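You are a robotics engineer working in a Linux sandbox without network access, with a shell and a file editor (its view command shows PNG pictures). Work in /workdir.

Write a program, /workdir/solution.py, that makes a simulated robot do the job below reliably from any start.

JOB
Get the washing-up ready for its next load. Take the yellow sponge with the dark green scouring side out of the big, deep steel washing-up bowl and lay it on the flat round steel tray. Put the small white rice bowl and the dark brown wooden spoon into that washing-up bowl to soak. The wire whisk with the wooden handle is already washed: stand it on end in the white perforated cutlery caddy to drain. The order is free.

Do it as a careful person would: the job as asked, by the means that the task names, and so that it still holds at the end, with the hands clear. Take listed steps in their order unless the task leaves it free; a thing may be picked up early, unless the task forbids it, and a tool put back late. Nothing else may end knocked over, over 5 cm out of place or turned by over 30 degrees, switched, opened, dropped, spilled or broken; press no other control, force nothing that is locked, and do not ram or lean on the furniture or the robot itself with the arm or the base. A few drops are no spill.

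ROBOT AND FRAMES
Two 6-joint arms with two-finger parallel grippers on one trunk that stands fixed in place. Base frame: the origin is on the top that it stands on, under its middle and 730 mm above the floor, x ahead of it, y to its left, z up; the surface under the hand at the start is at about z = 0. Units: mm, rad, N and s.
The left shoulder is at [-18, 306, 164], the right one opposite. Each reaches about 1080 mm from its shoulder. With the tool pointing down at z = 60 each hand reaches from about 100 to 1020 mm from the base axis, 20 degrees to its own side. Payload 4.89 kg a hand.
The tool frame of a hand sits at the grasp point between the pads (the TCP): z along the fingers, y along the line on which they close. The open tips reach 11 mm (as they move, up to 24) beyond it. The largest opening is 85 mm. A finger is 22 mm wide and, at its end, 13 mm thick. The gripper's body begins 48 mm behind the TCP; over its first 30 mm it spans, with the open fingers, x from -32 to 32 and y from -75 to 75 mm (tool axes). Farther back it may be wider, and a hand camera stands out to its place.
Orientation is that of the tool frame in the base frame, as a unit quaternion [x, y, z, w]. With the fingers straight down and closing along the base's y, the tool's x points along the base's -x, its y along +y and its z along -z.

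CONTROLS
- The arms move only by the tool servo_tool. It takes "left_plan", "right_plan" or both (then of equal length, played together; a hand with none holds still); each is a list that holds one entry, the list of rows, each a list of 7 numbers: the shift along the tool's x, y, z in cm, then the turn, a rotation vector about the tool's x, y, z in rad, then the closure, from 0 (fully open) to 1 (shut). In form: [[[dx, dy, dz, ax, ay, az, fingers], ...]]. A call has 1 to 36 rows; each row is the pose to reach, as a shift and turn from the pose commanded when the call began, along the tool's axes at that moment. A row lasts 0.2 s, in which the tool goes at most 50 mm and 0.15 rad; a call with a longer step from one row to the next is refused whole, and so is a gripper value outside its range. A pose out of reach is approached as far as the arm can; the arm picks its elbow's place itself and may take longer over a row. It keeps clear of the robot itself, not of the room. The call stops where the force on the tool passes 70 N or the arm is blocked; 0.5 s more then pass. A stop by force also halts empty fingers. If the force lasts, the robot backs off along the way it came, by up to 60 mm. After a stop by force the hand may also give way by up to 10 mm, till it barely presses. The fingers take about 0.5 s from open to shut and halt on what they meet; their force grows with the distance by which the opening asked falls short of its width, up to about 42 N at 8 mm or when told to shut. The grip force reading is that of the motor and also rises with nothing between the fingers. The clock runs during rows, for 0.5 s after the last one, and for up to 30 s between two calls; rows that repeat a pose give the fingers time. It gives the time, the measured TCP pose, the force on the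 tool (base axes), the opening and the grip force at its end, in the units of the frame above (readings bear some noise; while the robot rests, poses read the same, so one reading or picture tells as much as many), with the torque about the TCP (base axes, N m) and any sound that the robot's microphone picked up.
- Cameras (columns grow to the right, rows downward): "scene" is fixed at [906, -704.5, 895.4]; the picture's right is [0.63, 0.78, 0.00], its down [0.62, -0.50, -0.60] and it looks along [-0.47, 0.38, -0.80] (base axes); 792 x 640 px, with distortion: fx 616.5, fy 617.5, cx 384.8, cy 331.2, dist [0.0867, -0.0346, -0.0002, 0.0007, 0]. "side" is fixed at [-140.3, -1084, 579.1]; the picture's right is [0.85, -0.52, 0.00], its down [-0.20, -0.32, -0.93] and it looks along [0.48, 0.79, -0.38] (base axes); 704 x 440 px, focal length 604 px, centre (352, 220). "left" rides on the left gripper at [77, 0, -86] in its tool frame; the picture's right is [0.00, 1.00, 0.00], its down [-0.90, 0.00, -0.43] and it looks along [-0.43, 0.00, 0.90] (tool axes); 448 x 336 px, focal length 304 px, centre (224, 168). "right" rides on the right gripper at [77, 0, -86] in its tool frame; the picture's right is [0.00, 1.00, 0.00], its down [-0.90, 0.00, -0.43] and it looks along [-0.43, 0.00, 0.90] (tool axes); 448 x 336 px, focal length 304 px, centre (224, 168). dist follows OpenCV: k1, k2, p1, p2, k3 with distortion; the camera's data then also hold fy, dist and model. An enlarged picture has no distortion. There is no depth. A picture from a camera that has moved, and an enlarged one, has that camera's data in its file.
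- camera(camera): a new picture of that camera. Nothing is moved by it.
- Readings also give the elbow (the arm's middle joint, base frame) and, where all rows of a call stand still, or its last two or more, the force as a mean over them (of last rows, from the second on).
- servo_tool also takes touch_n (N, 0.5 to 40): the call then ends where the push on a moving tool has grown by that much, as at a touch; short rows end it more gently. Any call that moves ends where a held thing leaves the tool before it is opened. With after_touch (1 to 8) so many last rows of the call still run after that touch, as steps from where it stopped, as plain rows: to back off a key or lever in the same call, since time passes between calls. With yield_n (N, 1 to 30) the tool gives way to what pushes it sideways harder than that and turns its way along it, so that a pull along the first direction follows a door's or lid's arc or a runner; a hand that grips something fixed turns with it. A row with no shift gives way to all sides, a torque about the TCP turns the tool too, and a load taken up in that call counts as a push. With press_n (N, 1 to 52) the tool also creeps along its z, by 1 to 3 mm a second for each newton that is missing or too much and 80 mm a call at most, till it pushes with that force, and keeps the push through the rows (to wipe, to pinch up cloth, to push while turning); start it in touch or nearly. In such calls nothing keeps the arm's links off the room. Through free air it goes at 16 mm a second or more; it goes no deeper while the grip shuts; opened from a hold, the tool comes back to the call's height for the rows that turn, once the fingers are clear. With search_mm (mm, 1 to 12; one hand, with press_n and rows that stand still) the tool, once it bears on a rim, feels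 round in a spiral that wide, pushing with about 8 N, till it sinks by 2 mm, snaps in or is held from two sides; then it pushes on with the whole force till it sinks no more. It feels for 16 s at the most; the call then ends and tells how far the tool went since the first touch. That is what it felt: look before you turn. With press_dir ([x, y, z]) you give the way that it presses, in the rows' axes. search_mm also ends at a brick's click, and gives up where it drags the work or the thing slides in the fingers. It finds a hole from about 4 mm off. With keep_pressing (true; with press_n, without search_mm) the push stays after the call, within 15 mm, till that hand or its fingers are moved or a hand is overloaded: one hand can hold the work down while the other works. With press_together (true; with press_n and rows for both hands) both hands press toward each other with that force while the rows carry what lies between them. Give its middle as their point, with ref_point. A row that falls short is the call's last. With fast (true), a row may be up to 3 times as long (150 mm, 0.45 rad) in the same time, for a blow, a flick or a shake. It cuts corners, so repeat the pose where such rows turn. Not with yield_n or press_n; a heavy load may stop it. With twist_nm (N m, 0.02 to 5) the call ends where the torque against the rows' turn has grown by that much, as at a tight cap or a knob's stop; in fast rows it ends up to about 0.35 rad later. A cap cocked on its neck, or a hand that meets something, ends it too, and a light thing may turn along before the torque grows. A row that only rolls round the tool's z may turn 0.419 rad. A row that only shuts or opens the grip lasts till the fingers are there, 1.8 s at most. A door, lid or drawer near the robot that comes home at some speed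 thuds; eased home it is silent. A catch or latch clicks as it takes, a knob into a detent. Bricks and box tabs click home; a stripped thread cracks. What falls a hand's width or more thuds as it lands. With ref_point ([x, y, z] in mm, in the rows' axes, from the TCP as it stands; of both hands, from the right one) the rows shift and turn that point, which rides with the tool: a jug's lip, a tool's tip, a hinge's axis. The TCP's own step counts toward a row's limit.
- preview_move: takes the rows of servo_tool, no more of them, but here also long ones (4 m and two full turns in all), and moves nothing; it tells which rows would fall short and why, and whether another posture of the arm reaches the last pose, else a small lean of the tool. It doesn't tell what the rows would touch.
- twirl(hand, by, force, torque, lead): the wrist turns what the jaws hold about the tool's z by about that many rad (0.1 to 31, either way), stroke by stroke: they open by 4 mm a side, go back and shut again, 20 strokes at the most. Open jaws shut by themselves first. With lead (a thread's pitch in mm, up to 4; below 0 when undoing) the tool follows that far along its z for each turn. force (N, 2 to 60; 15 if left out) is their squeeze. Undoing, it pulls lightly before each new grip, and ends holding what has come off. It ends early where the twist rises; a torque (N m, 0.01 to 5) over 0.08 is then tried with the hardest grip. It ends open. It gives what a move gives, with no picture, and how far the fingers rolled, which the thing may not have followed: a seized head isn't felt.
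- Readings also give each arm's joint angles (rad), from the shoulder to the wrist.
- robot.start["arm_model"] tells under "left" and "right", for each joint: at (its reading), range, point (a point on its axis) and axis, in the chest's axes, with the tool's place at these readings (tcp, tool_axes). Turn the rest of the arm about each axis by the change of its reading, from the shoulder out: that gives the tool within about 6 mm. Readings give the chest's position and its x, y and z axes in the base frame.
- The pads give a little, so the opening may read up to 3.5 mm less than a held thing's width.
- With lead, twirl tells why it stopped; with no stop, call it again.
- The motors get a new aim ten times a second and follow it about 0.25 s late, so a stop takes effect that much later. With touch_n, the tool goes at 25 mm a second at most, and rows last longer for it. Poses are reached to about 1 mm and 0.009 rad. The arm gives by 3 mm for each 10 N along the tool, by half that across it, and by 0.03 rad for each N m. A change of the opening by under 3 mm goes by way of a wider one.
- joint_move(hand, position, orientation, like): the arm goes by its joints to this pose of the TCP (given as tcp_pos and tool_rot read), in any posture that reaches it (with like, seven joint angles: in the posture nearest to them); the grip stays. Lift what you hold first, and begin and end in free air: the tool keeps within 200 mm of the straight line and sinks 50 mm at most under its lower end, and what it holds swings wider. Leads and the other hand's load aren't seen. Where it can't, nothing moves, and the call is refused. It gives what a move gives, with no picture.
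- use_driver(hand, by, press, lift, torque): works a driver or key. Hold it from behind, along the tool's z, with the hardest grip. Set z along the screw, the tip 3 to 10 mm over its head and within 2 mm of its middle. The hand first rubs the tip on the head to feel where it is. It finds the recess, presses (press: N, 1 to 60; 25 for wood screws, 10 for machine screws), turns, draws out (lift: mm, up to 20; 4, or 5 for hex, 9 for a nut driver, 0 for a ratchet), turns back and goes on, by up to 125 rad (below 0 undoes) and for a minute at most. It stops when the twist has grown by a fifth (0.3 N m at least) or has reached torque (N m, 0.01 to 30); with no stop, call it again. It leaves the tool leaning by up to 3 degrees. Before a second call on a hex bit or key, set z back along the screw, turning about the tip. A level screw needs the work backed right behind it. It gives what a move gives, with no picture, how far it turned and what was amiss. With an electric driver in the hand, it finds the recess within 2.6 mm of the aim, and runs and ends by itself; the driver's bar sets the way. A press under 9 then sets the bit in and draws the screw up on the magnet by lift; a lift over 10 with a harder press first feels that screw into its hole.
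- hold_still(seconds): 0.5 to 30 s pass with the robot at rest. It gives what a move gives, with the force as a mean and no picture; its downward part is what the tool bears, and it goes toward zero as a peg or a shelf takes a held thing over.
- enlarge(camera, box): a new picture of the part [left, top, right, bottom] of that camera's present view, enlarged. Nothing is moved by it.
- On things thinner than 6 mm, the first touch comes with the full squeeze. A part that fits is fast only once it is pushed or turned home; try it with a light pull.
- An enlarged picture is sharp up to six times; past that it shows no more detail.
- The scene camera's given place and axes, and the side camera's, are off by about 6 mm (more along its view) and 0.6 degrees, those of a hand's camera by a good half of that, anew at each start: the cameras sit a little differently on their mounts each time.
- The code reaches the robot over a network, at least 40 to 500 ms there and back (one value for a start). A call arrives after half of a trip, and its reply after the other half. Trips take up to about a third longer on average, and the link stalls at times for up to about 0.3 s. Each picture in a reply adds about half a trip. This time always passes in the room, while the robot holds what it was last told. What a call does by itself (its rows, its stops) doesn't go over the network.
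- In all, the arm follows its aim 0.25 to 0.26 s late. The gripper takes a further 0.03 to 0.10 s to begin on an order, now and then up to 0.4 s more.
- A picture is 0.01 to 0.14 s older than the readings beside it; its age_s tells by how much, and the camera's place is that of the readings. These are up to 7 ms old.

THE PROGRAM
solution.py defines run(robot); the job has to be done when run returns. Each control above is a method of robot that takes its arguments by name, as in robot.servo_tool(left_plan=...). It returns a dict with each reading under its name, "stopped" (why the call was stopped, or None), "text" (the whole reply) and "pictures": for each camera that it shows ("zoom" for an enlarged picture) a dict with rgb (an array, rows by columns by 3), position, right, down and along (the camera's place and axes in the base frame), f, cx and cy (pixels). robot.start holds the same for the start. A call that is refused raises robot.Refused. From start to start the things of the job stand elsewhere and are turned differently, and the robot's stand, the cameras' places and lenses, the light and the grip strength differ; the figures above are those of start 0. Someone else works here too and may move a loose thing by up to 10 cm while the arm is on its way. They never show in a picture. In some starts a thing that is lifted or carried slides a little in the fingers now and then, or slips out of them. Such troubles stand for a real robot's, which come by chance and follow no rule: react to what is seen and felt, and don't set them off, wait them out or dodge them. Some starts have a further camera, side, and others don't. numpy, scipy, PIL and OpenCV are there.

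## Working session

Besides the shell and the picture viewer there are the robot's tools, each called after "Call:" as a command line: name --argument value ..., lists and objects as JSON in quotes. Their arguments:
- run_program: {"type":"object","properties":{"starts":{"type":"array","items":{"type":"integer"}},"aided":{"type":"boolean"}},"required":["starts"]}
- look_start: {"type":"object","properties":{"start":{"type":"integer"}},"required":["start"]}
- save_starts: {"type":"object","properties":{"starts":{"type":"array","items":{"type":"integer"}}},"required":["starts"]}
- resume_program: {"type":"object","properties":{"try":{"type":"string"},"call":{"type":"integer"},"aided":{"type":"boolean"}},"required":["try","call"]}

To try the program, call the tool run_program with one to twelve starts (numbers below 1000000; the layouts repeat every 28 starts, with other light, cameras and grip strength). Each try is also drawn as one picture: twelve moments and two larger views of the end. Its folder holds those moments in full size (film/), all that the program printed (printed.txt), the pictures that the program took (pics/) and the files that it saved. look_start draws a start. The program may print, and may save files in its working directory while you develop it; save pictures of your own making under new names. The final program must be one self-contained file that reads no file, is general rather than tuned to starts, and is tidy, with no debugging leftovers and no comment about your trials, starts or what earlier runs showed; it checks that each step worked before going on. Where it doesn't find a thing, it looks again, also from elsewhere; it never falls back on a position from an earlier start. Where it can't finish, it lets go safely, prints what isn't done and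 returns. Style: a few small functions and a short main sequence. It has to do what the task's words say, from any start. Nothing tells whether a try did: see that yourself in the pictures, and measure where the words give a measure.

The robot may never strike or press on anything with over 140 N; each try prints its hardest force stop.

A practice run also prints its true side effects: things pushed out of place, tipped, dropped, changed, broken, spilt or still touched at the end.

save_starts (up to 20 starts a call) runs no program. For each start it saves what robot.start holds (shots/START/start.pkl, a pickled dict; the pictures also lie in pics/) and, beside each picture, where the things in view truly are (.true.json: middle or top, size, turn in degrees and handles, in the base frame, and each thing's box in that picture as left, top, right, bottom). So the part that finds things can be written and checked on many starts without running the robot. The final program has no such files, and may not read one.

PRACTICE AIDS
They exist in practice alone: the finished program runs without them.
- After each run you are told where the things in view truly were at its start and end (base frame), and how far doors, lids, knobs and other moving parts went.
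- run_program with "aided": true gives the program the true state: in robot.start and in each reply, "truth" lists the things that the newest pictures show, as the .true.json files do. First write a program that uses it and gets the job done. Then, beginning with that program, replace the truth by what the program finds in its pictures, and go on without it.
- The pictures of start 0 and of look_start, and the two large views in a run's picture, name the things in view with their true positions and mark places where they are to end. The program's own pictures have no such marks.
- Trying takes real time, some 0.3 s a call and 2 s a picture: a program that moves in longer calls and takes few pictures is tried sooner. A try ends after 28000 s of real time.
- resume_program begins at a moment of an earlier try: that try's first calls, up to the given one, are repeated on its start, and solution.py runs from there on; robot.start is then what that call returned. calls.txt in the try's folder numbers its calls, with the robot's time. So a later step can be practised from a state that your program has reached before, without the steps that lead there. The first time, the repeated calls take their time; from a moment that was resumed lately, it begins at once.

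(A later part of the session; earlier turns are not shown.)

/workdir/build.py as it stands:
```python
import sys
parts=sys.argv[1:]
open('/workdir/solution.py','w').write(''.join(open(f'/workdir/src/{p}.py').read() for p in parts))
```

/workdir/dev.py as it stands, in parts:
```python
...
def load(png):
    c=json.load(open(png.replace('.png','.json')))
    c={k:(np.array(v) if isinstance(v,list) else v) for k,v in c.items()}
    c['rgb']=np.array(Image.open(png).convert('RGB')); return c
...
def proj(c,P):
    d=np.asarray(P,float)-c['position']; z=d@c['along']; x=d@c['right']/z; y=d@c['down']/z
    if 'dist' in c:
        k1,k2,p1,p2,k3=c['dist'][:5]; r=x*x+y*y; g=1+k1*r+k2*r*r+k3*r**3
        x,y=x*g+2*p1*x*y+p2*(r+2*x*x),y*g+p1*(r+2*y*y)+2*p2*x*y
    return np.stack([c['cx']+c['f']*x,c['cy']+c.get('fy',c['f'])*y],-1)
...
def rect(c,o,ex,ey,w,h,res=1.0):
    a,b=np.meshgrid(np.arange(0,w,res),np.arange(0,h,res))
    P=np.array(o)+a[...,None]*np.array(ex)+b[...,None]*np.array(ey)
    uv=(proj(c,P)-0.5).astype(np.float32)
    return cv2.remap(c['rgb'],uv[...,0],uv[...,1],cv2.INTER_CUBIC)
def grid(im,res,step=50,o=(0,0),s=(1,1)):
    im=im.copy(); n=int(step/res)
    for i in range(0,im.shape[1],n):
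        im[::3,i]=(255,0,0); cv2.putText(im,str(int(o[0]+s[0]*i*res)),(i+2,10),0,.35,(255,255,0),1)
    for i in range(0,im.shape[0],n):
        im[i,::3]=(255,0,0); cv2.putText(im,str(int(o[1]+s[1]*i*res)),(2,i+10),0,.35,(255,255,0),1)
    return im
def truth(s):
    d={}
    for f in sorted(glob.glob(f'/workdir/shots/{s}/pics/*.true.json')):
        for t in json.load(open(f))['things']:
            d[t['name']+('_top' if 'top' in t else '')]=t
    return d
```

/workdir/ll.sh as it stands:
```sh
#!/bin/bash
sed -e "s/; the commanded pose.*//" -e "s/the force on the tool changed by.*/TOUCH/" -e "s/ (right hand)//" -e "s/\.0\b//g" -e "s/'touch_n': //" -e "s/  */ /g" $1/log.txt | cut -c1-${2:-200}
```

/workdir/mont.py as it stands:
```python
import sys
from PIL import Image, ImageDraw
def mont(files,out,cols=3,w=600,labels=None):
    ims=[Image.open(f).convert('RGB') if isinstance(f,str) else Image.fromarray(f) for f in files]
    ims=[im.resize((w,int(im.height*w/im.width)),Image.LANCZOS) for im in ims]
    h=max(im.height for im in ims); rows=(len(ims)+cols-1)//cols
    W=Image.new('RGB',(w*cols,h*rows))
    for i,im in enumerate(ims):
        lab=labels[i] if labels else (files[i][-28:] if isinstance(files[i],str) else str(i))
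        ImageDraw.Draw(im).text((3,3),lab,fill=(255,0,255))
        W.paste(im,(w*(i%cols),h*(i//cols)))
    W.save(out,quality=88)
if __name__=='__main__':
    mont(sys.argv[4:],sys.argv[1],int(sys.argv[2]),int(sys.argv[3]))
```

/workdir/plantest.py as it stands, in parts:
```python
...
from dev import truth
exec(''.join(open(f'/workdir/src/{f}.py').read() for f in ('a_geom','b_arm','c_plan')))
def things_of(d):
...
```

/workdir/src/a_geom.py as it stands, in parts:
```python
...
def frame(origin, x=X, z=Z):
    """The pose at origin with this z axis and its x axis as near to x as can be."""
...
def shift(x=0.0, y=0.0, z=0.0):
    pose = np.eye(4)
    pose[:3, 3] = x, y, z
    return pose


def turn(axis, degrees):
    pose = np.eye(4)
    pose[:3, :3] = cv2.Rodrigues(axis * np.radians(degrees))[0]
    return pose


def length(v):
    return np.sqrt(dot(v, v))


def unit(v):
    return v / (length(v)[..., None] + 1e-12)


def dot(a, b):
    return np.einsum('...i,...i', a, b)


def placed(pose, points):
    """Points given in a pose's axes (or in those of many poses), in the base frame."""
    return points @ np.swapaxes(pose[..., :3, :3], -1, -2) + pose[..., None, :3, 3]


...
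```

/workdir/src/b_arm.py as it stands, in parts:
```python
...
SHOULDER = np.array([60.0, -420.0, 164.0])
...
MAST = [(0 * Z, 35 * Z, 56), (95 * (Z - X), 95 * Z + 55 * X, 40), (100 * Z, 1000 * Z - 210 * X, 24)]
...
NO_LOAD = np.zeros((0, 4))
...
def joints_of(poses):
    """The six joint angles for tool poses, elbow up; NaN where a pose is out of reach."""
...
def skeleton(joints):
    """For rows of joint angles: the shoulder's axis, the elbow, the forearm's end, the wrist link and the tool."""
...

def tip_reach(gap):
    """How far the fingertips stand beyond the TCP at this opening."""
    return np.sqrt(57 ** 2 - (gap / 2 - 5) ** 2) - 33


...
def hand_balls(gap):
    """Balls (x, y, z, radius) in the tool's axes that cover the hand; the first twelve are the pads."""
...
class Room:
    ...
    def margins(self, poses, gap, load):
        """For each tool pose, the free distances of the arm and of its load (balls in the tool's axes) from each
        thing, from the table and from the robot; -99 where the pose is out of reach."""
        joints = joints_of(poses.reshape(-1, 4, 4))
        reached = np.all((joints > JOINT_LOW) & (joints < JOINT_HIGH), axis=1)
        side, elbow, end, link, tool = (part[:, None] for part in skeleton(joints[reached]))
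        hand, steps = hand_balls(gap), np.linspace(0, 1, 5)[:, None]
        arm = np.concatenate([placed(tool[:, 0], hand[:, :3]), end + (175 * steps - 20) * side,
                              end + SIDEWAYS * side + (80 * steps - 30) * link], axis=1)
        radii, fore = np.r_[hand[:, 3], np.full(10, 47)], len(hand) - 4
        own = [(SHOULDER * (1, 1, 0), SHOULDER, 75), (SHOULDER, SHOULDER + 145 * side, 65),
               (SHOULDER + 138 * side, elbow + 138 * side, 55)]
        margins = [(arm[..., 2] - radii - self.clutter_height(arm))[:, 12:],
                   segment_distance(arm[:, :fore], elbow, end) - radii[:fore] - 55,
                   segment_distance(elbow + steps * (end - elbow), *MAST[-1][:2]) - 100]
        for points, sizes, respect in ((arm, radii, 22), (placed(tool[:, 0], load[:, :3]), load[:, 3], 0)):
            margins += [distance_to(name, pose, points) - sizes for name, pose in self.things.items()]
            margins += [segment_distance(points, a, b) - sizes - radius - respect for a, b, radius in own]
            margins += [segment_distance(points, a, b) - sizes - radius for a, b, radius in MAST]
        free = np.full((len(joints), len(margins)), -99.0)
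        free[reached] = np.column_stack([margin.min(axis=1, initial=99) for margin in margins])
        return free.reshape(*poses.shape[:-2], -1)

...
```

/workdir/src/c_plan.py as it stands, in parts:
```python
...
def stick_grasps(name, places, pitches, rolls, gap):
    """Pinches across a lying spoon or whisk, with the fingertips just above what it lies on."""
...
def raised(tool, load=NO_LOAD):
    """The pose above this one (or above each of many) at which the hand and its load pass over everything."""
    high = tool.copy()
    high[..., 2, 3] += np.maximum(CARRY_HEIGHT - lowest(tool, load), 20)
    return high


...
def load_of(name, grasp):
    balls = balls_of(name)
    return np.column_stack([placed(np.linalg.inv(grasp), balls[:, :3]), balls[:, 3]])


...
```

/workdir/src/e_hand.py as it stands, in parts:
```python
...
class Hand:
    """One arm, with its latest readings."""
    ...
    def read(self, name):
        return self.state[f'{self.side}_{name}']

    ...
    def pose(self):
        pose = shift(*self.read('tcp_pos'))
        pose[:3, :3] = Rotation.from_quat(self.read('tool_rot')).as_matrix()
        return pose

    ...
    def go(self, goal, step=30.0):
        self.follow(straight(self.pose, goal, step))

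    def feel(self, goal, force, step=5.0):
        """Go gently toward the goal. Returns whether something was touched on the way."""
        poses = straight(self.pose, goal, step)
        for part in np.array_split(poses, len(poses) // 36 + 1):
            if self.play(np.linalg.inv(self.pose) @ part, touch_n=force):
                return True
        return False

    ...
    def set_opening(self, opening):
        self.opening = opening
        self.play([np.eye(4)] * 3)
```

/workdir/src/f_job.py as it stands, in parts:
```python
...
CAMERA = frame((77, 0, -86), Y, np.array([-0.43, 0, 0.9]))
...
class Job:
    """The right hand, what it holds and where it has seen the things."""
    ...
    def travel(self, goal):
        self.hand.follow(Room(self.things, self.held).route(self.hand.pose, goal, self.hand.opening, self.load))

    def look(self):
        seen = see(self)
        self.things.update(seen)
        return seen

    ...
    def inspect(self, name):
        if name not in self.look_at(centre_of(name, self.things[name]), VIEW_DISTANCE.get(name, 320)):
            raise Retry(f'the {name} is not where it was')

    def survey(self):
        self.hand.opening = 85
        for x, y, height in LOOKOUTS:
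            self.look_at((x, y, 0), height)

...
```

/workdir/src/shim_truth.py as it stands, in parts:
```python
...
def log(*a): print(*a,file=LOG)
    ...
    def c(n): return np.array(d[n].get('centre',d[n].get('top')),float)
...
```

View /tmp/m.png

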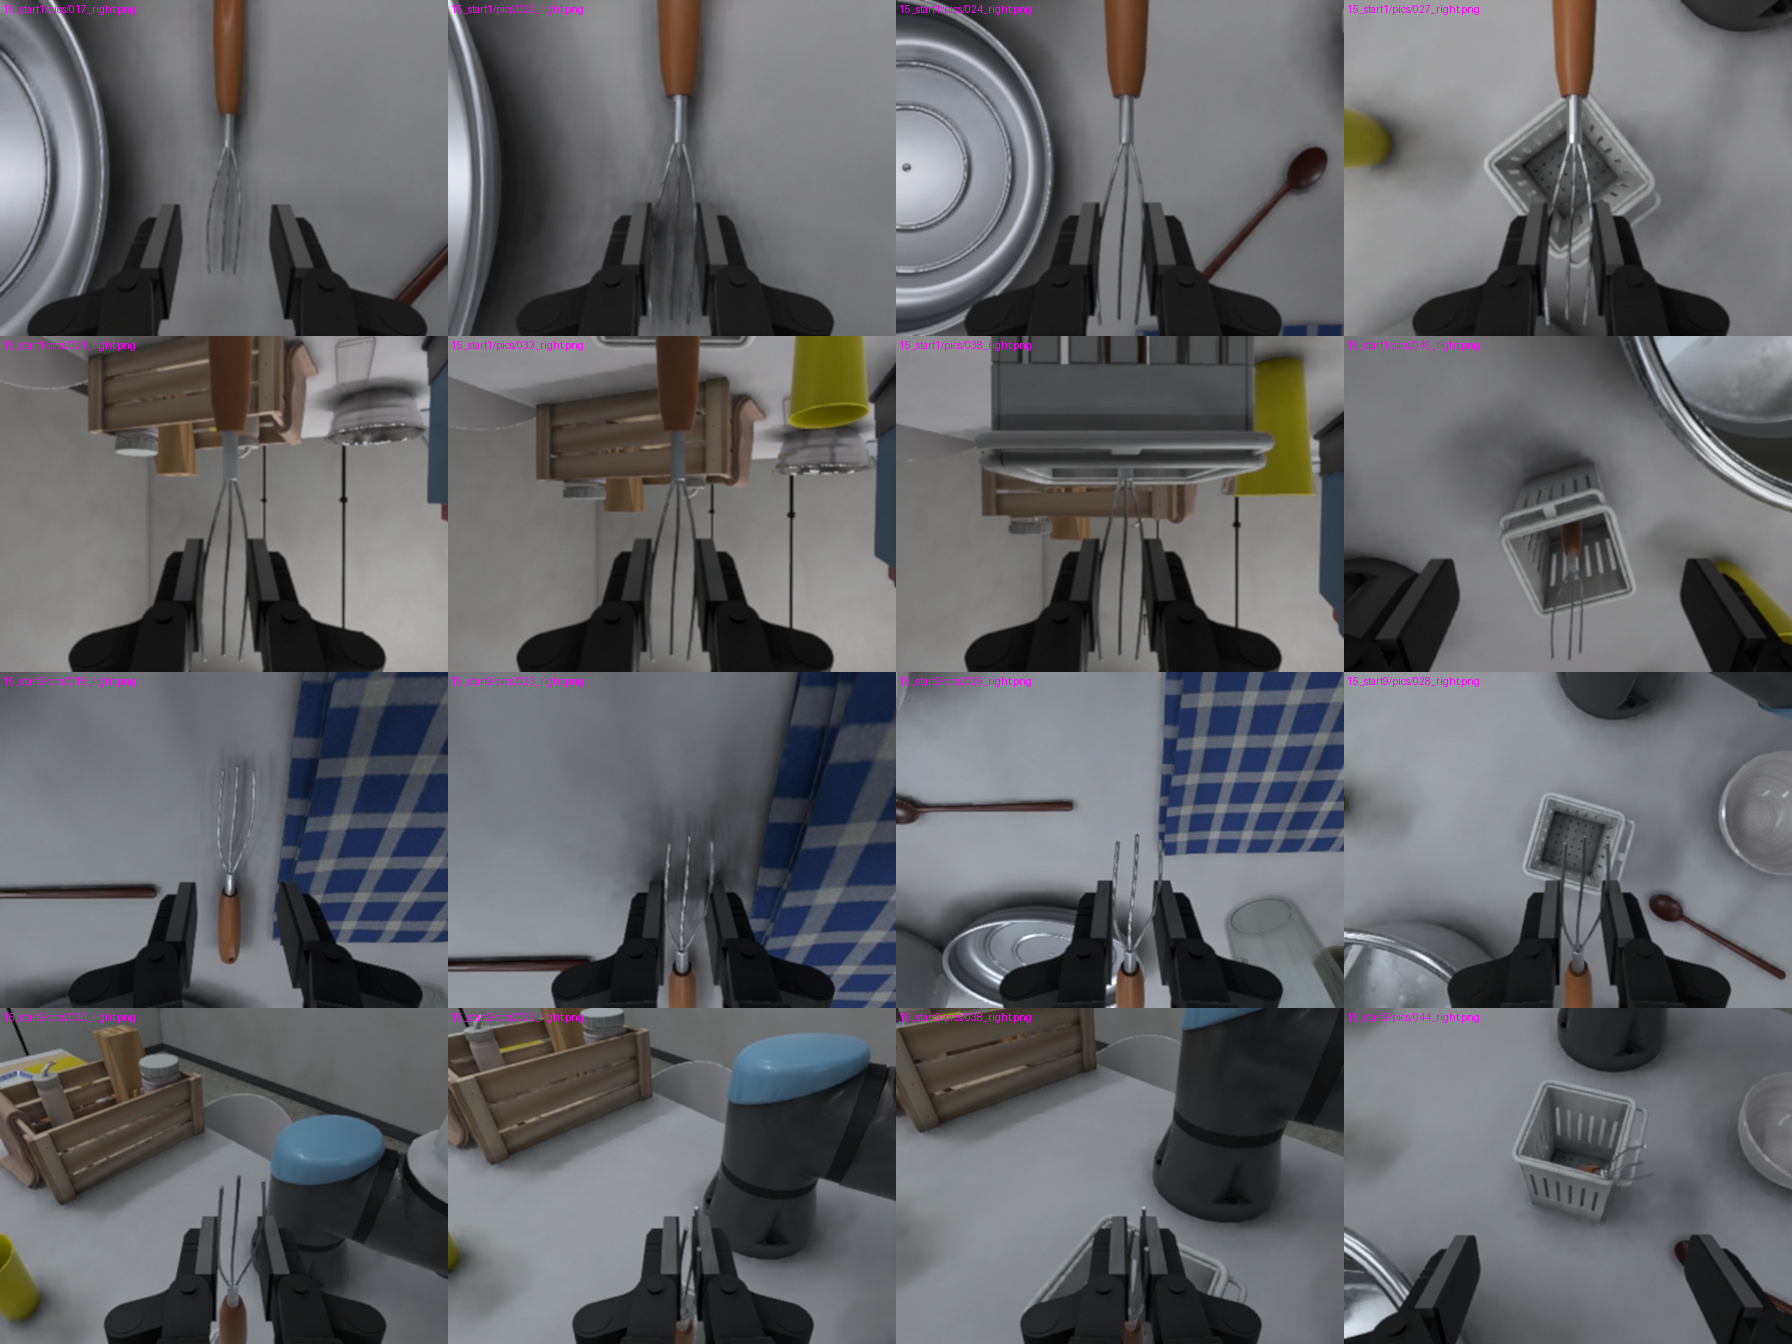

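```bash
cd /workdir && grep -h "gap 1[78]\.[0-9] " runs/014_start*/log.txt runs/015_start*/log.txt -H | awk '{print $1, $(NF)}' | awk -F'[/ ]' '{if(!s[$2]++) printf "%s %s; ", $2, $NF}'; echo
cat > src/exp.py <<'E'

def run(robot):
    Hand(robot, 'left').go(frame((420, 330, 450), -X, -Z), 40)
    job = Job(robot); job.survey(); h=job.hand
    job.inspect('whisk'); 
    r=robot.enlarge(camera='right',box=[124,60,324,260])
    for along,pitch in ((140,-35),(152,-35),(162,-35),(170,-35),(158,-15),(130,-35),(97,-35),(97,0)):
        job.look(); W=job.things['whisk']
        grasp=list(stick_grasps('whisk',{along:0},{pitch:0},(0,),32))
        grasp=max(grasp,key=lambda g:(W@g[0]@CAMERA)[2,3])[0]
        h.opening=32
        if h.pose[2,3]>150: job.travel(raised(W@grasp))
        h.go(shift(z=40)@W@grasp); job.look(); W=job.things['whisk']; tool=W@grasp
        h.feel(shift(z=6) @ tool, 4) or h.feel(shift(z=-6) @ tool, 3, 1.2)
        h.set_opening(0); job.held,job.grasp='whisk',grasp; p=h.pose
        log('=====',along,pitch); job.look()
        h.go(shift(z=50)@p); job.look(); robot.hold_still(seconds=6); job.look()
        h.go(shift(z=1)@p,10); h.set_opening(32); job.held=None; h.go(shift(z=40)@p)
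E
python3 build.py a_geom b_arm c_plan e_hand f_job shim_truth exp
```

```text
014_start12 34.1; 014_start13 43.0; 014_start14 34.8; 014_start15 38.1; 014_start16 20.9; 014_start18 39.8; 014_start20 30.0; 014_start5 24.6; 014_start6 24.4; 014_start7 36.9; 014_start8 40.1; 014_start9 35.7; 015_start1 29.9; 015_start2 19.7; 015_start5 24.8; 015_start6 24.6; 015_start9 36.1; 
```

Call:
run_program --starts '[2,6]' --aided true

```text
start 2: the program crashed; ended at 85 s after 51 calls; force stops 0; side effects: none; picture: runs/016_start2/film.png
truly, at the start (base frame, mm): scouring sponge middle [645.0, -421.0, 41.0]; round steel tray top [585.0, -100.0, 3.0], turned -90.0 degrees; rice bowl middle [100.0, -242.0, 31.0], turned -72.0 degrees; steel washing bowl top [595.0, -427.0, 3.0], turned -90.0 degrees; wooden eating spoon middle [300.0, -130.0, 4.0], turned -90.0 degrees; wire egg whisk middle [366.0, -67.0, 9.0], turned 95.0 degrees; cutlery caddy top [365.0, -339.0, 2.0], turned 77.0 degrees; steel washing bowl middle [595.0, -407.0, 69.0], turned -90.0 degrees; plastic cup middle [400.0, -650.0, 56.0], turned -90.0 degrees; cutlery caddy middle [366.0, -334.0, 54.0], turned 76.0 degrees; measuring jug middle [500.0, 220.0, 73.0], turned 60.0 degrees; round steel tray middle [585.0, -100.0, 20.0], turned -90.0 degrees
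truly, at the end (base frame, mm): scouring sponge middle [645.0, -421.0, 41.0]; round steel tray top [585.0, -100.0, 3.0], turned -90.0 degrees; rice bowl middle [100.0, -242.0, 31.0], turned -72.0 degrees; wooden eating spoon middle [300.0, -130.0, 4.0], turned -90.0 degrees; wire egg whisk middle [374.0, -61.0, 8.0], turned 101.0 degrees; cutlery caddy top [365.0, -339.0, 2.0], turned 77.0 degrees; tea towel middle [248.0, 220.0, 3.0]; measuring jug middle [500.0, 220.0, 73.0], turned 60.0 degrees; round steel tray middle [585.0, -100.0, 20.0], turned -90.0 degrees; cutlery caddy middle [366.0, -334.0, 54.0], turned 76.0 degrees; olive oil bottle middle [595.0, 355.0, 144.0], turned 90.0 degrees
Traceback (most recent call last):
  File "solution.py", line 650, in run
    h.go(shift(z=1)@p,10); h.set_opening(32); job.held=None; h.go(shift(z=40)@p)
    ~~~~^^^^^^^^^^^^^^^^^
  File "solution.py", line 418, in go
    self.follow(straight(self.pose, goal, step))
    ~~~~~~~~~~~^^^^^^^^^^^^^^^^^^^^^^^^^^^^^^^^^
  File "solution.py", line 415, in follow
    raise Retry(f'the arm did not arrive ({stopped})')
<run_path>.Retry: the arm did not arrive (stopped in row 1 (right hand): the held thing left the tool; the commanded pose is now the measured one)

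start 6: the program crashed; ended at 151 s after 95 calls; force stops 1, the hardest at 70 N; side effects: basin is still touched; picture: runs/016_start6/film.png
truly, at the start (base frame, mm): scouring sponge middle [645.0, -521.0, 41.0]; round steel tray top [585.0, -200.0, 3.0], turned -90.0 degrees; rice bowl middle [132.0, -210.0, 31.0], turned 57.0 degrees; steel washing bowl top [595.0, -527.0, 3.0], turned -90.0 degrees; wooden eating spoon middle [300.0, -230.0, 4.0], turned -90.0 degrees; wire egg whisk middle [388.0, -246.0, 9.0], turned -90.0 degrees; cutlery caddy top [248.0, -518.0, 2.0], turned -9.0 degrees; lid middle [595.0, 255.0, 282.0], turned 90.0 degrees; measuring jug middle [500.0, 120.0, 73.0], turned 60.0 degrees; plastic cup middle [400.0, -750.0, 56.0], turned -90.0 degrees; steel washing bowl middle [595.0, -507.0, 69.0], turned -90.0 degrees; cutlery caddy middle [253.0, -519.0, 54.0], turned -10.0 degrees; olive oil bottle middle [595.0, 255.0, 144.0], turned 90.0 degrees; round steel tray middle [585.0, -200.0, 20.0], turned -90.0 degrees
truly, at the end (base frame, mm): scouring sponge middle [645.0, -521.0, 41.0]; round steel tray top [573.0, -217.0, 3.0], turned -96.0 degrees; rice bowl middle [132.0, -210.0, 31.0], turned 57.0 degrees; steel washing bowl top [596.0, -527.0, 3.0], turned -90.0 degrees; wooden eating spoon middle [300.0, -230.0, 4.0], turned -90.0 degrees; wire egg whisk middle [432.0, -204.0, 10.0], turned -85.0 degrees; cutlery caddy top [248.0, -518.0, 2.0], turned -9.0 degrees; round steel tray middle [573.0, -217.0, 20.0], turned -96.0 degrees; lid middle [595.0, 255.0, 282.0], turned 90.0 degrees; steel washing bowl middle [596.0, -507.0, 69.0], turned -90.0 degrees; cutlery caddy middle [253.0, -519.0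, 54.0], turned -10.0 degrees; spray bottle trigger middle [198.0, 442.0, 225.0], turned to -0.0 degrees (shut 0.0, open 20.0); measuring jug middle [500.0, 120.0, 73.0], turned 60.0 degrees; olive oil bottle middle [595.0, 255.0, 144.0], turned 90.0 degrees; tea towel middle [248.0, 120.0, 3.0]; spray bottle middle [230.0, 460.0, 135.0], turned 30.0 degrees
truly, parts that move: spray bottle trigger turns from 0 (shut) to 20 (open) degrees: -0 at the start, -0 to -0 on the way, -0 at the end
Traceback (most recent call last):
  File "solution.py", line 645, in run
    h.go(shift(z=40)@W@grasp); job.look(); W=job.things['whisk']; tool=W@grasp
    ~~~~^^^^^^^^^^^^^^^^^^^^^
  File "solution.py", line 418, in go
    self.follow(straight(self.pose, goal, step))
    ~~~~~~~~~~~^^^^^^^^^^^^^^^^^^^^^^^^^^^^^^^^^
  File "solution.py", line 415, in follow
    raise Retry(f'the arm did not arrive ({stopped})')
<run_path>.Retry: the arm did not arrive (stopped in row 4 (right hand): the force on the tool passed its limit at 70 N (the readings are from after the stop); the commanded pose is now the measured one)
```

```bash
cd /workdir && for s in 2 6; do echo --- $s; ./ll.sh runs/016_start$s 130 | grep -E "=====|HELD|MOVED| 3 \[.*gap 1|left" | sed -e 's/expected.*//' ; done; python3 - <<'E'
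from dev import *
import glob
f=sorted(glob.glob('runs/016_start6/pics/*zoom.png'))[0]; c=load(f); print(f,c['rgb'].shape)
im=rect(c,(388-30,-246+100,8),(0,-1,0),(1,0,0),200,60,0.125)
im=grid(im,0.125,10,(-11,-30)); Image.fromarray(im).save('/tmp/m.png')
E
```

```text
--- 2
 32 3 [360, -6.4, 26.3] F [0.5, 0.4, 2.5] gap 19 19.6 
===== 140 -35
 HELD whisk centre in tool [40. 0. 49.] yaw 95 tilt 0 
 33.7 3 [360.2, -6, 74.8] F [0.3, -0.5, 0] gap 19 19.9 
 HELD whisk centre in tool [37. -1. 52.] yaw 96 tilt 5 
 HELD whisk centre in tool [37. -1. 52.] yaw 96 tilt 5 
 53.4 3 [356.1, 4.6, 26.3] F [-0.3, 1.5, 2.9] gap 19 19.7 
===== 152 -35
 HELD whisk centre in tool [49. -1. 56.] yaw 98 tilt 0 
 55 3 [356.4, 4.4, 73.3] F [0.9, -0.3, -0.7] gap 19 20.4 
 HELD whisk centre in tool [50. -0. 56.] yaw 98 tilt 0 
 HELD whisk centre in tool [50. -0. 56.] yaw 98 tilt 0 
 74.8 3 [354.5, 13.3, 26.1] F [-0.6, 1.6, 3.8] gap 17.8 19.9 
===== 162 -35
 HELD whisk centre in tool [57. -0. 61.] yaw 99 tilt 0 
 HELD whisk centre in tool [ 23. -10. 98.] yaw 101 tilt 45 
 HELD whisk centre in tool [ 23. -10. 98.] yaw 101 tilt 45 
 84.8 6 [353.7, 12, 75.2] F [-0.2, -0.1, -0.2] gap 0.1 16.3 stopped in row 1: the held thing left the tool; the comma 
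--- 6
 36.8 3 [389.6, -306.6, 26.1] F [0.3, -0.2, 2.1] gap 19.1 24.1 
===== 140 -35
 HELD whisk centre in tool [40. -1. 49.] yaw -89 tilt 0 
 38.3 3 [389.1, -307.9, 74.8] F [-1.1, -1.4, -0.3] gap 19.1 25.1 
 HELD whisk centre in tool [40. -1. 49.] yaw -89 tilt 0 
 HELD whisk centre in tool [40. -1. 49.] yaw -89 tilt 0 
 57.5 3 [389.9, -318.9, 26.2] F [-0.3, -0.8, 2.5] gap 18.7 24.7 
===== 152 -35
 HELD whisk centre in tool [50. 0. 56.] yaw -88 tilt 0 
 59.1 3 [389.6, -318.4, 75.4] F [1, 0.8, -0.1] gap 18.7 24.5 
 HELD whisk centre in tool [49. -0. 56.] yaw -88 tilt 1 
 HELD whisk centre in tool [49. -0. 56.] yaw -88 tilt 1 
 78.5 3 [394.3, -329, 26.2] F [-0.7, 0.5, 2.5] gap 17.9 25 
===== 162 -35
 HELD whisk centre in tool [58. -0. 62.] yaw -87 tilt 0 
 80.1 3 [392.7, -328.2, 75.4] F [-0.6, 0.3, -0.7] gap 17.9 24.8 
 HELD whisk centre in tool [58. -1. 62.] yaw -87 tilt 0 
 HELD whisk centre in tool [58. -1. 62.] yaw -86 tilt 0 
 MOVED whisk [ 388. -246. 9.] -> {'centre': [391, -246, 9], 'yaw': -86, 'tilt': 0, 'foot_top_z': [0, 18]}
===== 170 -35
 HELD whisk centre in tool [48. -1. 89.] yaw -86 tilt 0 
 HELD whisk centre in tool [ 19. 0. 129.] yaw -86 tilt 0 
 HELD whisk centre in tool [ 19. 0. 129.] yaw -86 tilt 0 
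 MOVED whisk [ 391. -246. 9.] -> {'centre': [430, -205, 9], 'yaw': -81, 'tilt': 0, 'foot_top_z': [0, 18]}
===== 158 -15
 HELD whisk centre in tool [54. -0. 73.] yaw -81 tilt 0 
 MOVED tray [ 585. -200. 20.] -> {'centre': [575, -206, 20], 'yaw': -92, 'tilt': 0, 'foot_top_z': [0, 41]}
 HELD whisk centre in tool [ 41. 0. 121.] yaw -81 tilt 0 
 HELD whisk centre in tool [ 41. 0. 121.] yaw -81 tilt 0 
 134.6 3 [438.7, -254.2, 34.8] F [-0.7, 1.2, 4.6] gap 17.5 25 
===== 130 -35
 HELD whisk centre in tool [26. 0. 50.] yaw -84 tilt 37 
 MOVED tray [ 575. -206. 20.] -> {'centre': [571, -208, 20], 'yaw': -93, 'tilt': 0, 'foot_top_z': [0, 41]}
 136.2 3 [439.3, -254, 83.9] F [-1.5, 2.7, 0.7] gap 11.2 25.3 
 HELD whisk centre in tool [-1. 0. 90.] yaw -84 tilt 45 
 MOVED tray [ 571. -208. 20.] -> {'centre': [571, -216, 42], 'yaw': -96, 'tilt': 11, 'foot_top_z': [-12, 96]}
 HELD whisk centre in tool [-1. 0. 90.] yaw -84 tilt 45 
 MOVED tray [ 571. -216. 42.] -> {'centre': [573, -217, 20], 'yaw': -96, 'tilt': 0, 'foot_top_z': [0, 41]}
runs/016_start6/pics/012_zoom.png (336, 448, 3)
```

View /tmp/m.png

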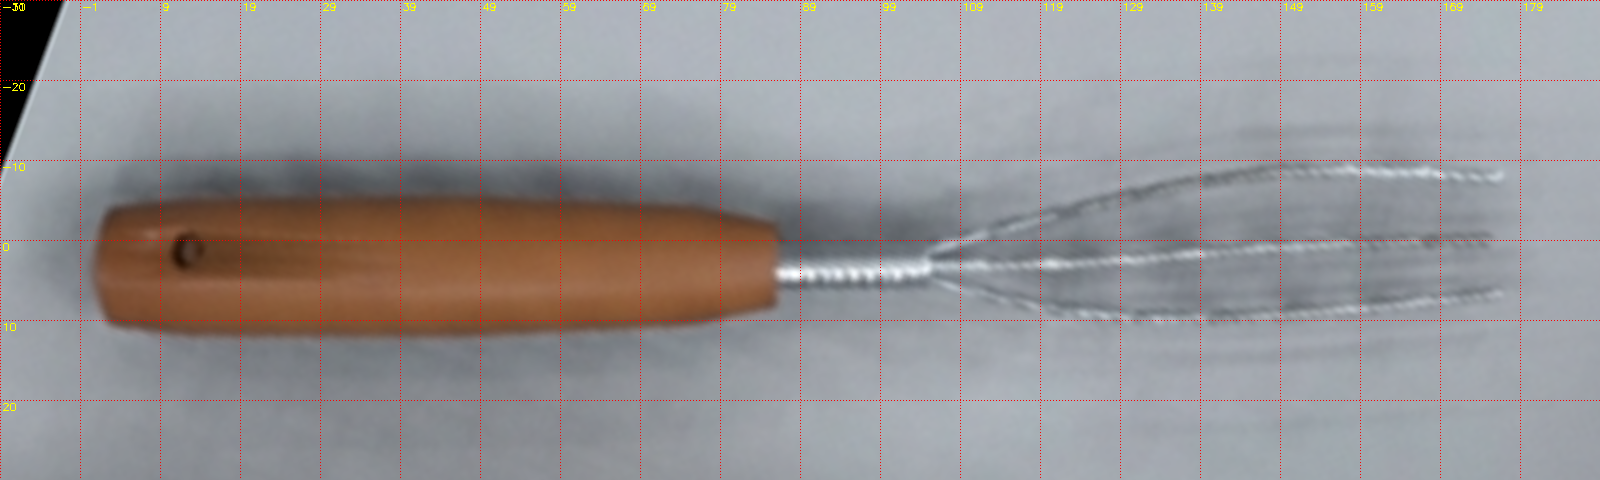

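```bash
cd /workdir
python3 mont.py /tmp/m.png 4 448 $(for s in 6 7 8 13 14 16; do ls runs/014_start$s/pics/*right.png | sed -n 2,3p; done) $(for s in 6 7 8 13; do ls runs/014_start$s/pics/*right.png | sed -n 4p; done)
```

```text
(no output)
```

View /tmp/m.png

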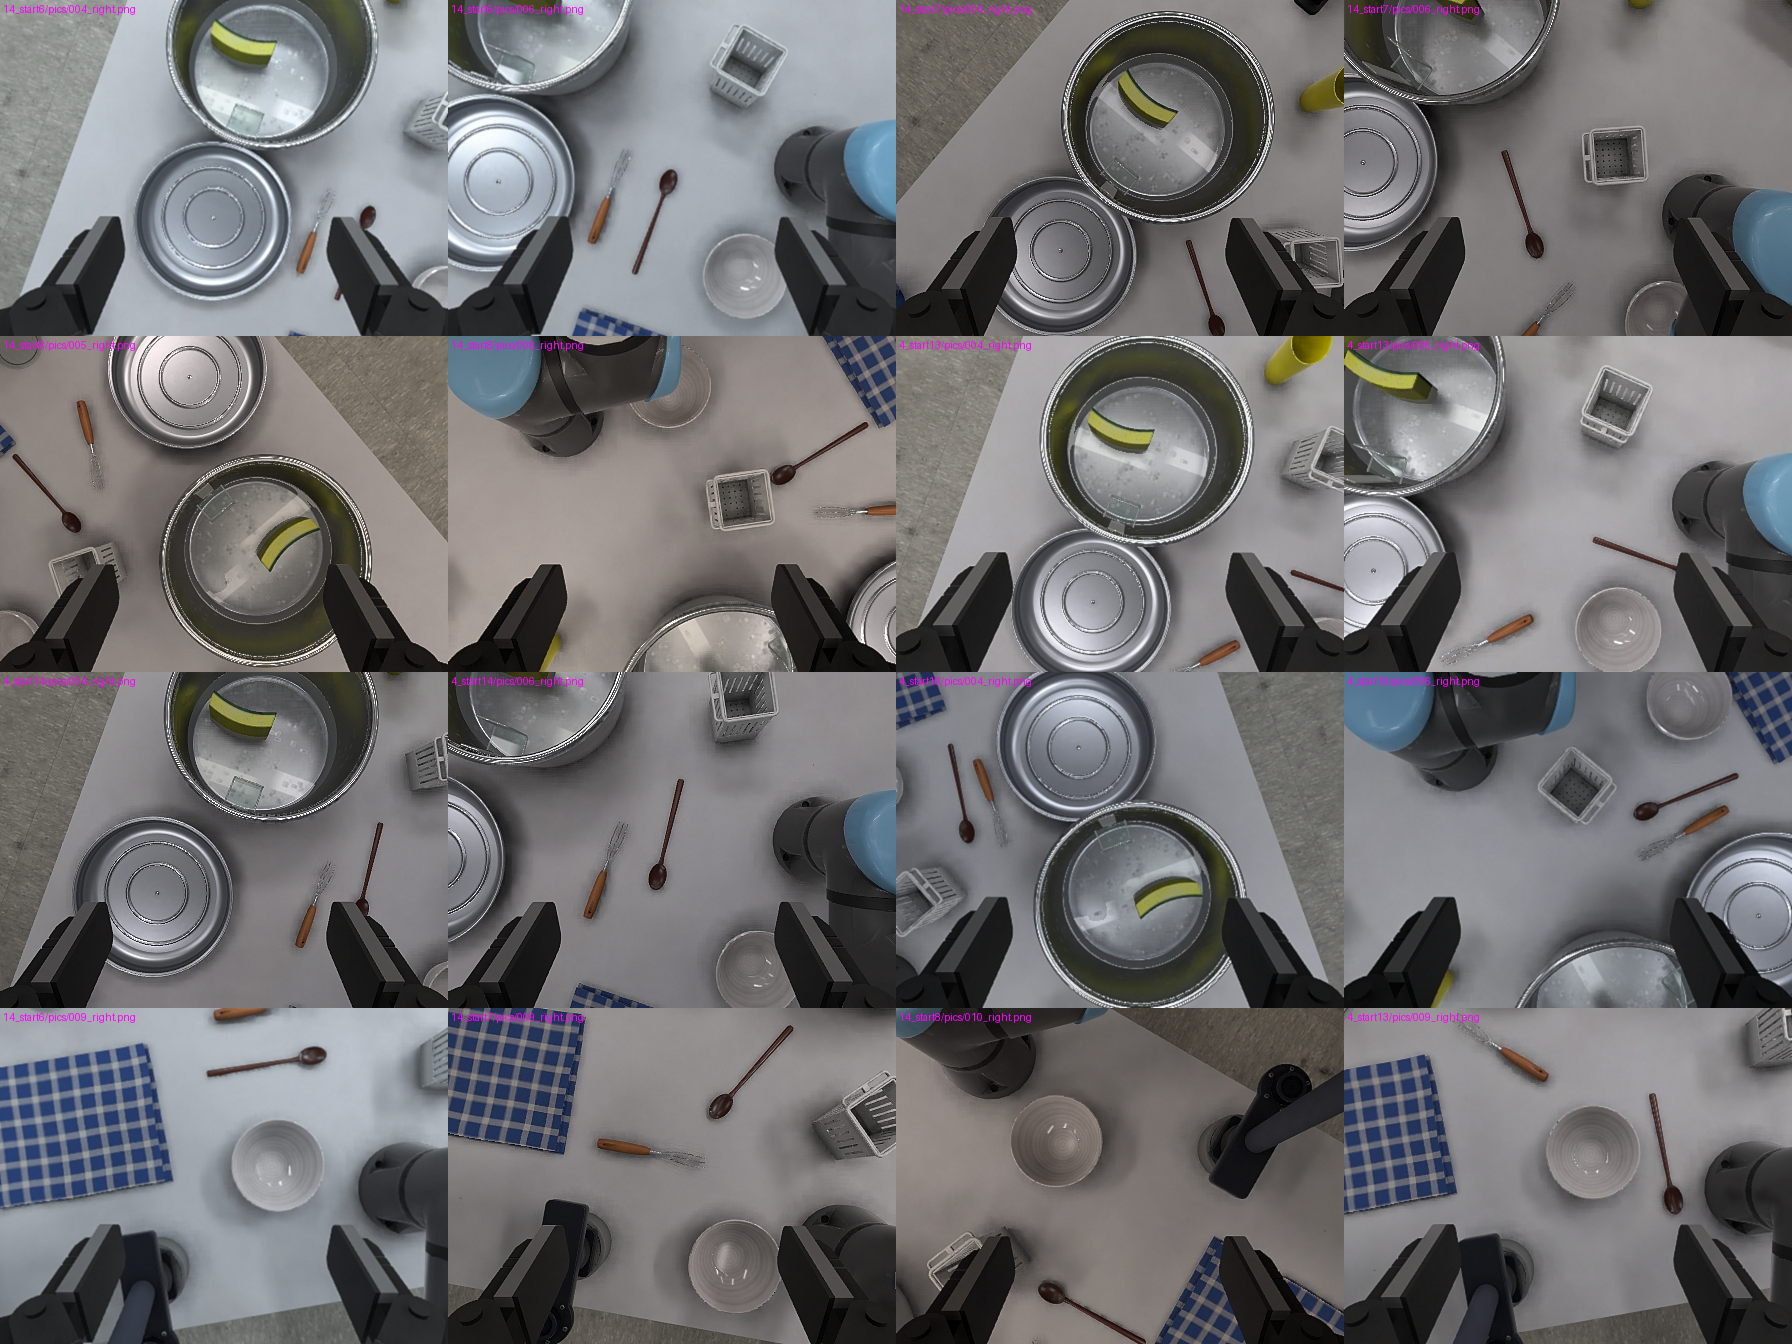

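```bash
cd /workdir && cat > data.py <<'E'
"""records(run_glob) -> list of dicts: picture + tool/gap/held/grasp + truth things (merged over time)"""
import glob,json,os,pickle,numpy as np
from dev import load
def records(pat):
    out=[]
    for d in sorted(glob.glob('/workdir/runs/'+pat)):
        if not os.path.exists(d+'/truth.jsonl'): continue
        recs=[json.loads(l) for l in open(d+'/truth.jsonl')]
        pics=[f for f in sorted(glob.glob(d+'/pics/*_right.png')) if not f.endswith('000_right.png')]
        s=int(d.split('start')[-1]); known={}
        for r,f in zip([r for r in recs if r['cam']=='right'],pics):
            r['file']=f; r['start']=s; r['tool']=np.array(r['tool']); r['grasp']=None if r['grasp'] is None else np.array(r['grasp'])
            for t in r['truth'] or []:
                if 'centre' in t or t['name'] in('cutlery caddy','round steel tray','steel washing bowl'): known[t['name']+('_top' if 'top' in t else '')]=t
            r['known']=dict(known); out.append(r)
    return out
E
cat > src/d_see.py <<'E'


# ---------------------------------------------------------------- finding the things in a picture

class View:
    """A picture from the hand, with its colours taken relative to the table's."""

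    def __init__(self, picture, hiding):
        self.eye, self.focal = np.array(picture['position']), picture['f']
        self.axes = np.array([picture[name] for name in ('right', 'down', 'along')])
        self.middle = np.array([picture['cx'], picture['cy']]) - 0.5
        rgb = picture['rgb'].astype(np.float32)
        pixels = (np.dstack(np.indices(rgb.shape[:2])[::-1]) - self.middle) / self.focal
        self.rays = unit(np.dstack([pixels, np.ones(rgb.shape[:2])]) @ self.axes)
        self.open = np.ones(rgb.shape[:2], bool)
        for centre, radius in zip(hiding[:, :3] - self.eye, hiding[:, 3]):
            if length(centre) > radius + 20:
                self.open &= self.rays @ centre < np.sqrt(dot(centre, centre) - radius ** 2)
        grey = self.open & (np.ptp(rgb, axis=2) < 0.2 * rgb[..., 1])
        self.rgb = rgb / (np.median(rgb[grey], axis=0) if grey.any() else np.float32(150))

    def project(self, points):
        """Pixels, and how many pixels a millimetre spans there."""
        local = (points - self.eye) @ self.axes.T
        scale = self.focal / np.maximum(local[..., 2], 1)
        return self.middle + local[..., :2] * scale[..., None], scale

    def on_level(self, rays, height):
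        return self.eye + rays * (height - self.eye[2]) / np.minimum(rays[..., 2:], -0.05)

    def sample(self, image, points):
        pixels = self.project(points)[0].astype(np.float32).reshape(-1, points.shape[-2], 2)
        return cv2.remap(image.astype(np.float32), pixels, None, cv2.INTER_LINEAR).reshape(points.shape[:-1])


def hiding_balls(tool, gap, load):
    """Balls (base frame) that cover what the camera sees of the robot and its load."""
    tip = tip_reach(gap)
    fingers = [(x, s * (gap / 2 + 5 + 0.3 * back), tip - 4 - back, 9 + 0.2 * back)
               for s, x, back in product((-1, 1), (-7, 0, 7), range(0, 60, 6))]
    carried = np.vstack([fingers, hand_balls(gap)[12:29] + (0, 0, 0, 6), load + (0, 0, 0, 8)])
    side, elbow = (part[0] for part in skeleton(joints_of(tool[None]))[:2])
    body = [(*point, radius) for a, b, radius in MAST + own_links(side, elbow) for point in np.linspace(a, b, int(length(b - a) / radius * 2) + 2)]
    return np.vstack([np.column_stack([placed(tool, carried[:, :3]), carried[:, 3]]), body])


# Rims: the height, the half size of the square core, the radii of the edges round it, the least score.
RIMS = {'basin': (137, 0, (154, 160, 166), 0.3), 'tray': (40, 0, (143, 148), 0.3), 'bowl': (60, 0, (64, 67), 0.3),
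        'caddy': (106, 30, (4, 11), 0.3), 'jug': (144, 0, (50,), 0.3), 'cup': (111, 0, (38,), 0.3)}
CELL = 2.0
AREA = np.dstack(np.meshgrid(np.arange(-200, 960, CELL), np.arange(-860, 400, CELL)))


def edge_field(image, faint):
    """The edges' strength, from 0 to 1, and direction, as a doubled angle so that their sign plays no part."""
    slope = cv2.Sobel(image, cv2.CV_32F, 1, 0) + 1j * cv2.Sobel(image, cv2.CV_32F, 0, 1)
    field = slope ** 2 / (np.abs(slope) ** 2 + faint ** 2)
    return np.dstack([field.real, field.imag]).astype(np.float32)


@cache
def rim_pattern(name, yaw):
    _, core, radii, _ = RIMS[name]
    reach = int((1.42 * core + max(radii)) / CELL) + 3
    cells = CELL * (np.dstack(np.indices((2 * reach + 1,) * 2)[::-1]) - reach)
    out = np.abs(cells @ turn(Z, yaw)[:2, :2]) - core
    radius = (length(np.maximum(out, 0)) + np.minimum(out.max(axis=2), 0)).astype(np.float32)
    weight = sum(np.exp(-((radius - edge) / 2) ** 2) for edge in radii)
    return edge_field(radius, 0.1) * (weight / weight.sum())[..., None].astype(np.float32)


def rim_scores(view, name):
    height, core = RIMS[name][:2]
    blur = max(0.4 * CELL * view.focal / max(view.eye[2] - height, 60), 0.4)
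    points = np.dstack([AREA, np.full(AREA.shape[:2], height)])
    level = view.sample(cv2.GaussianBlur(np.log(view.rgb.mean(axis=2) + 0.2), (0, 0), blur), points)
    plain = view.open & (np.ptp(view.rgb, axis=2) < 0.3)
    edges = edge_field(level, FAINT) * (cv2.blur(view.sample(plain, points), (3, 3)) > 0.99)[..., None]
    yaws = range(0, 90, 6) if core else [0]
    scores = []
    for yaw in yaws:
        pattern = rim_pattern(name, yaw)
        scores.append(sum(cv2.filter2D(edges[..., k], -1, pattern[..., k], borderType=cv2.BORDER_CONSTANT) for k in (0, 1)))
    return np.array(scores), yaws
FAINT = 0.1
E
python3 - <<'E'
p='/workdir/src/b_arm.py'; s=open(p).read()
s=s.replace("""        own = [(SHOULDER * (1, 1, 0), SHOULDER, 75), (SHOULDER, SHOULDER + 145 * side, 65),
               (SHOULDER + 138 * side, elbow + 138 * side, 55)]
""","").replace("for a, b, radius in own]","for a, b, radius in own_links(side, elbow)]")
s=s.replace("def tip_reach(gap):","""def own_links(side, elbow):
    \"\"\"The arm's base, shoulder and upper arm as (end, end, radius).\"\"\"
    return [(SHOULDER * (1, 1, 0), SHOULDER, 75), (SHOULDER, SHOULDER + 145 * side, 65),
            (SHOULDER + 138 * side, elbow + 138 * side, 55)]


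def tip_reach(gap):""")
open(p,'w').write(s)
E
cat > pt.py <<'E'
import sys,time,numpy as np,cv2
from PIL import Image
from dev import load
from data import records
exec(''.join(open(f'/workdir/src/{f}.py').read() for f in ('a_geom','b_arm','c_plan','d_see')))
def view_of(r):
    return View(load(r['file']),hiding_balls(r['tool'],round(r['gap']),load_of(r['held'],r['grasp']) if r['held'] else NO_LOAD))
def sheet(ims,cols,out='/tmp/m.png'):
    h,w=ims[0].shape[:2]; rows=-(-len(ims)//cols); S=np.zeros((rows*h,cols*w,3),np.uint8)
    for i,m in enumerate(ims): S[i//cols*h:(i//cols+1)*h,i%cols*w:(i%cols+1)*w]=m if m.ndim==3 else m[...,None]
    Image.fromarray(S).save(out)
def tag(im,t,y=12): cv2.putText(im,t,(2,y),0,.42,(255,0,255),1); return im
E
python3 - <<'E'
from pt import *
R=records('014_start13'); print(len(R))
ims=[]
for r in R[::2][:16]:
    t=time.time(); v=view_of(r); dt=time.time()-t
    im=np.clip(v.rgb*150,0,255).astype(np.uint8).copy(); im[~v.open,0]=np.clip(im[~v.open,0].astype(int)+60,0,255)
    ims.append(tag(im,r['file'][-13:]+' %.2f'%dt))
sheet(ims,4)
E
```

```text
48
```

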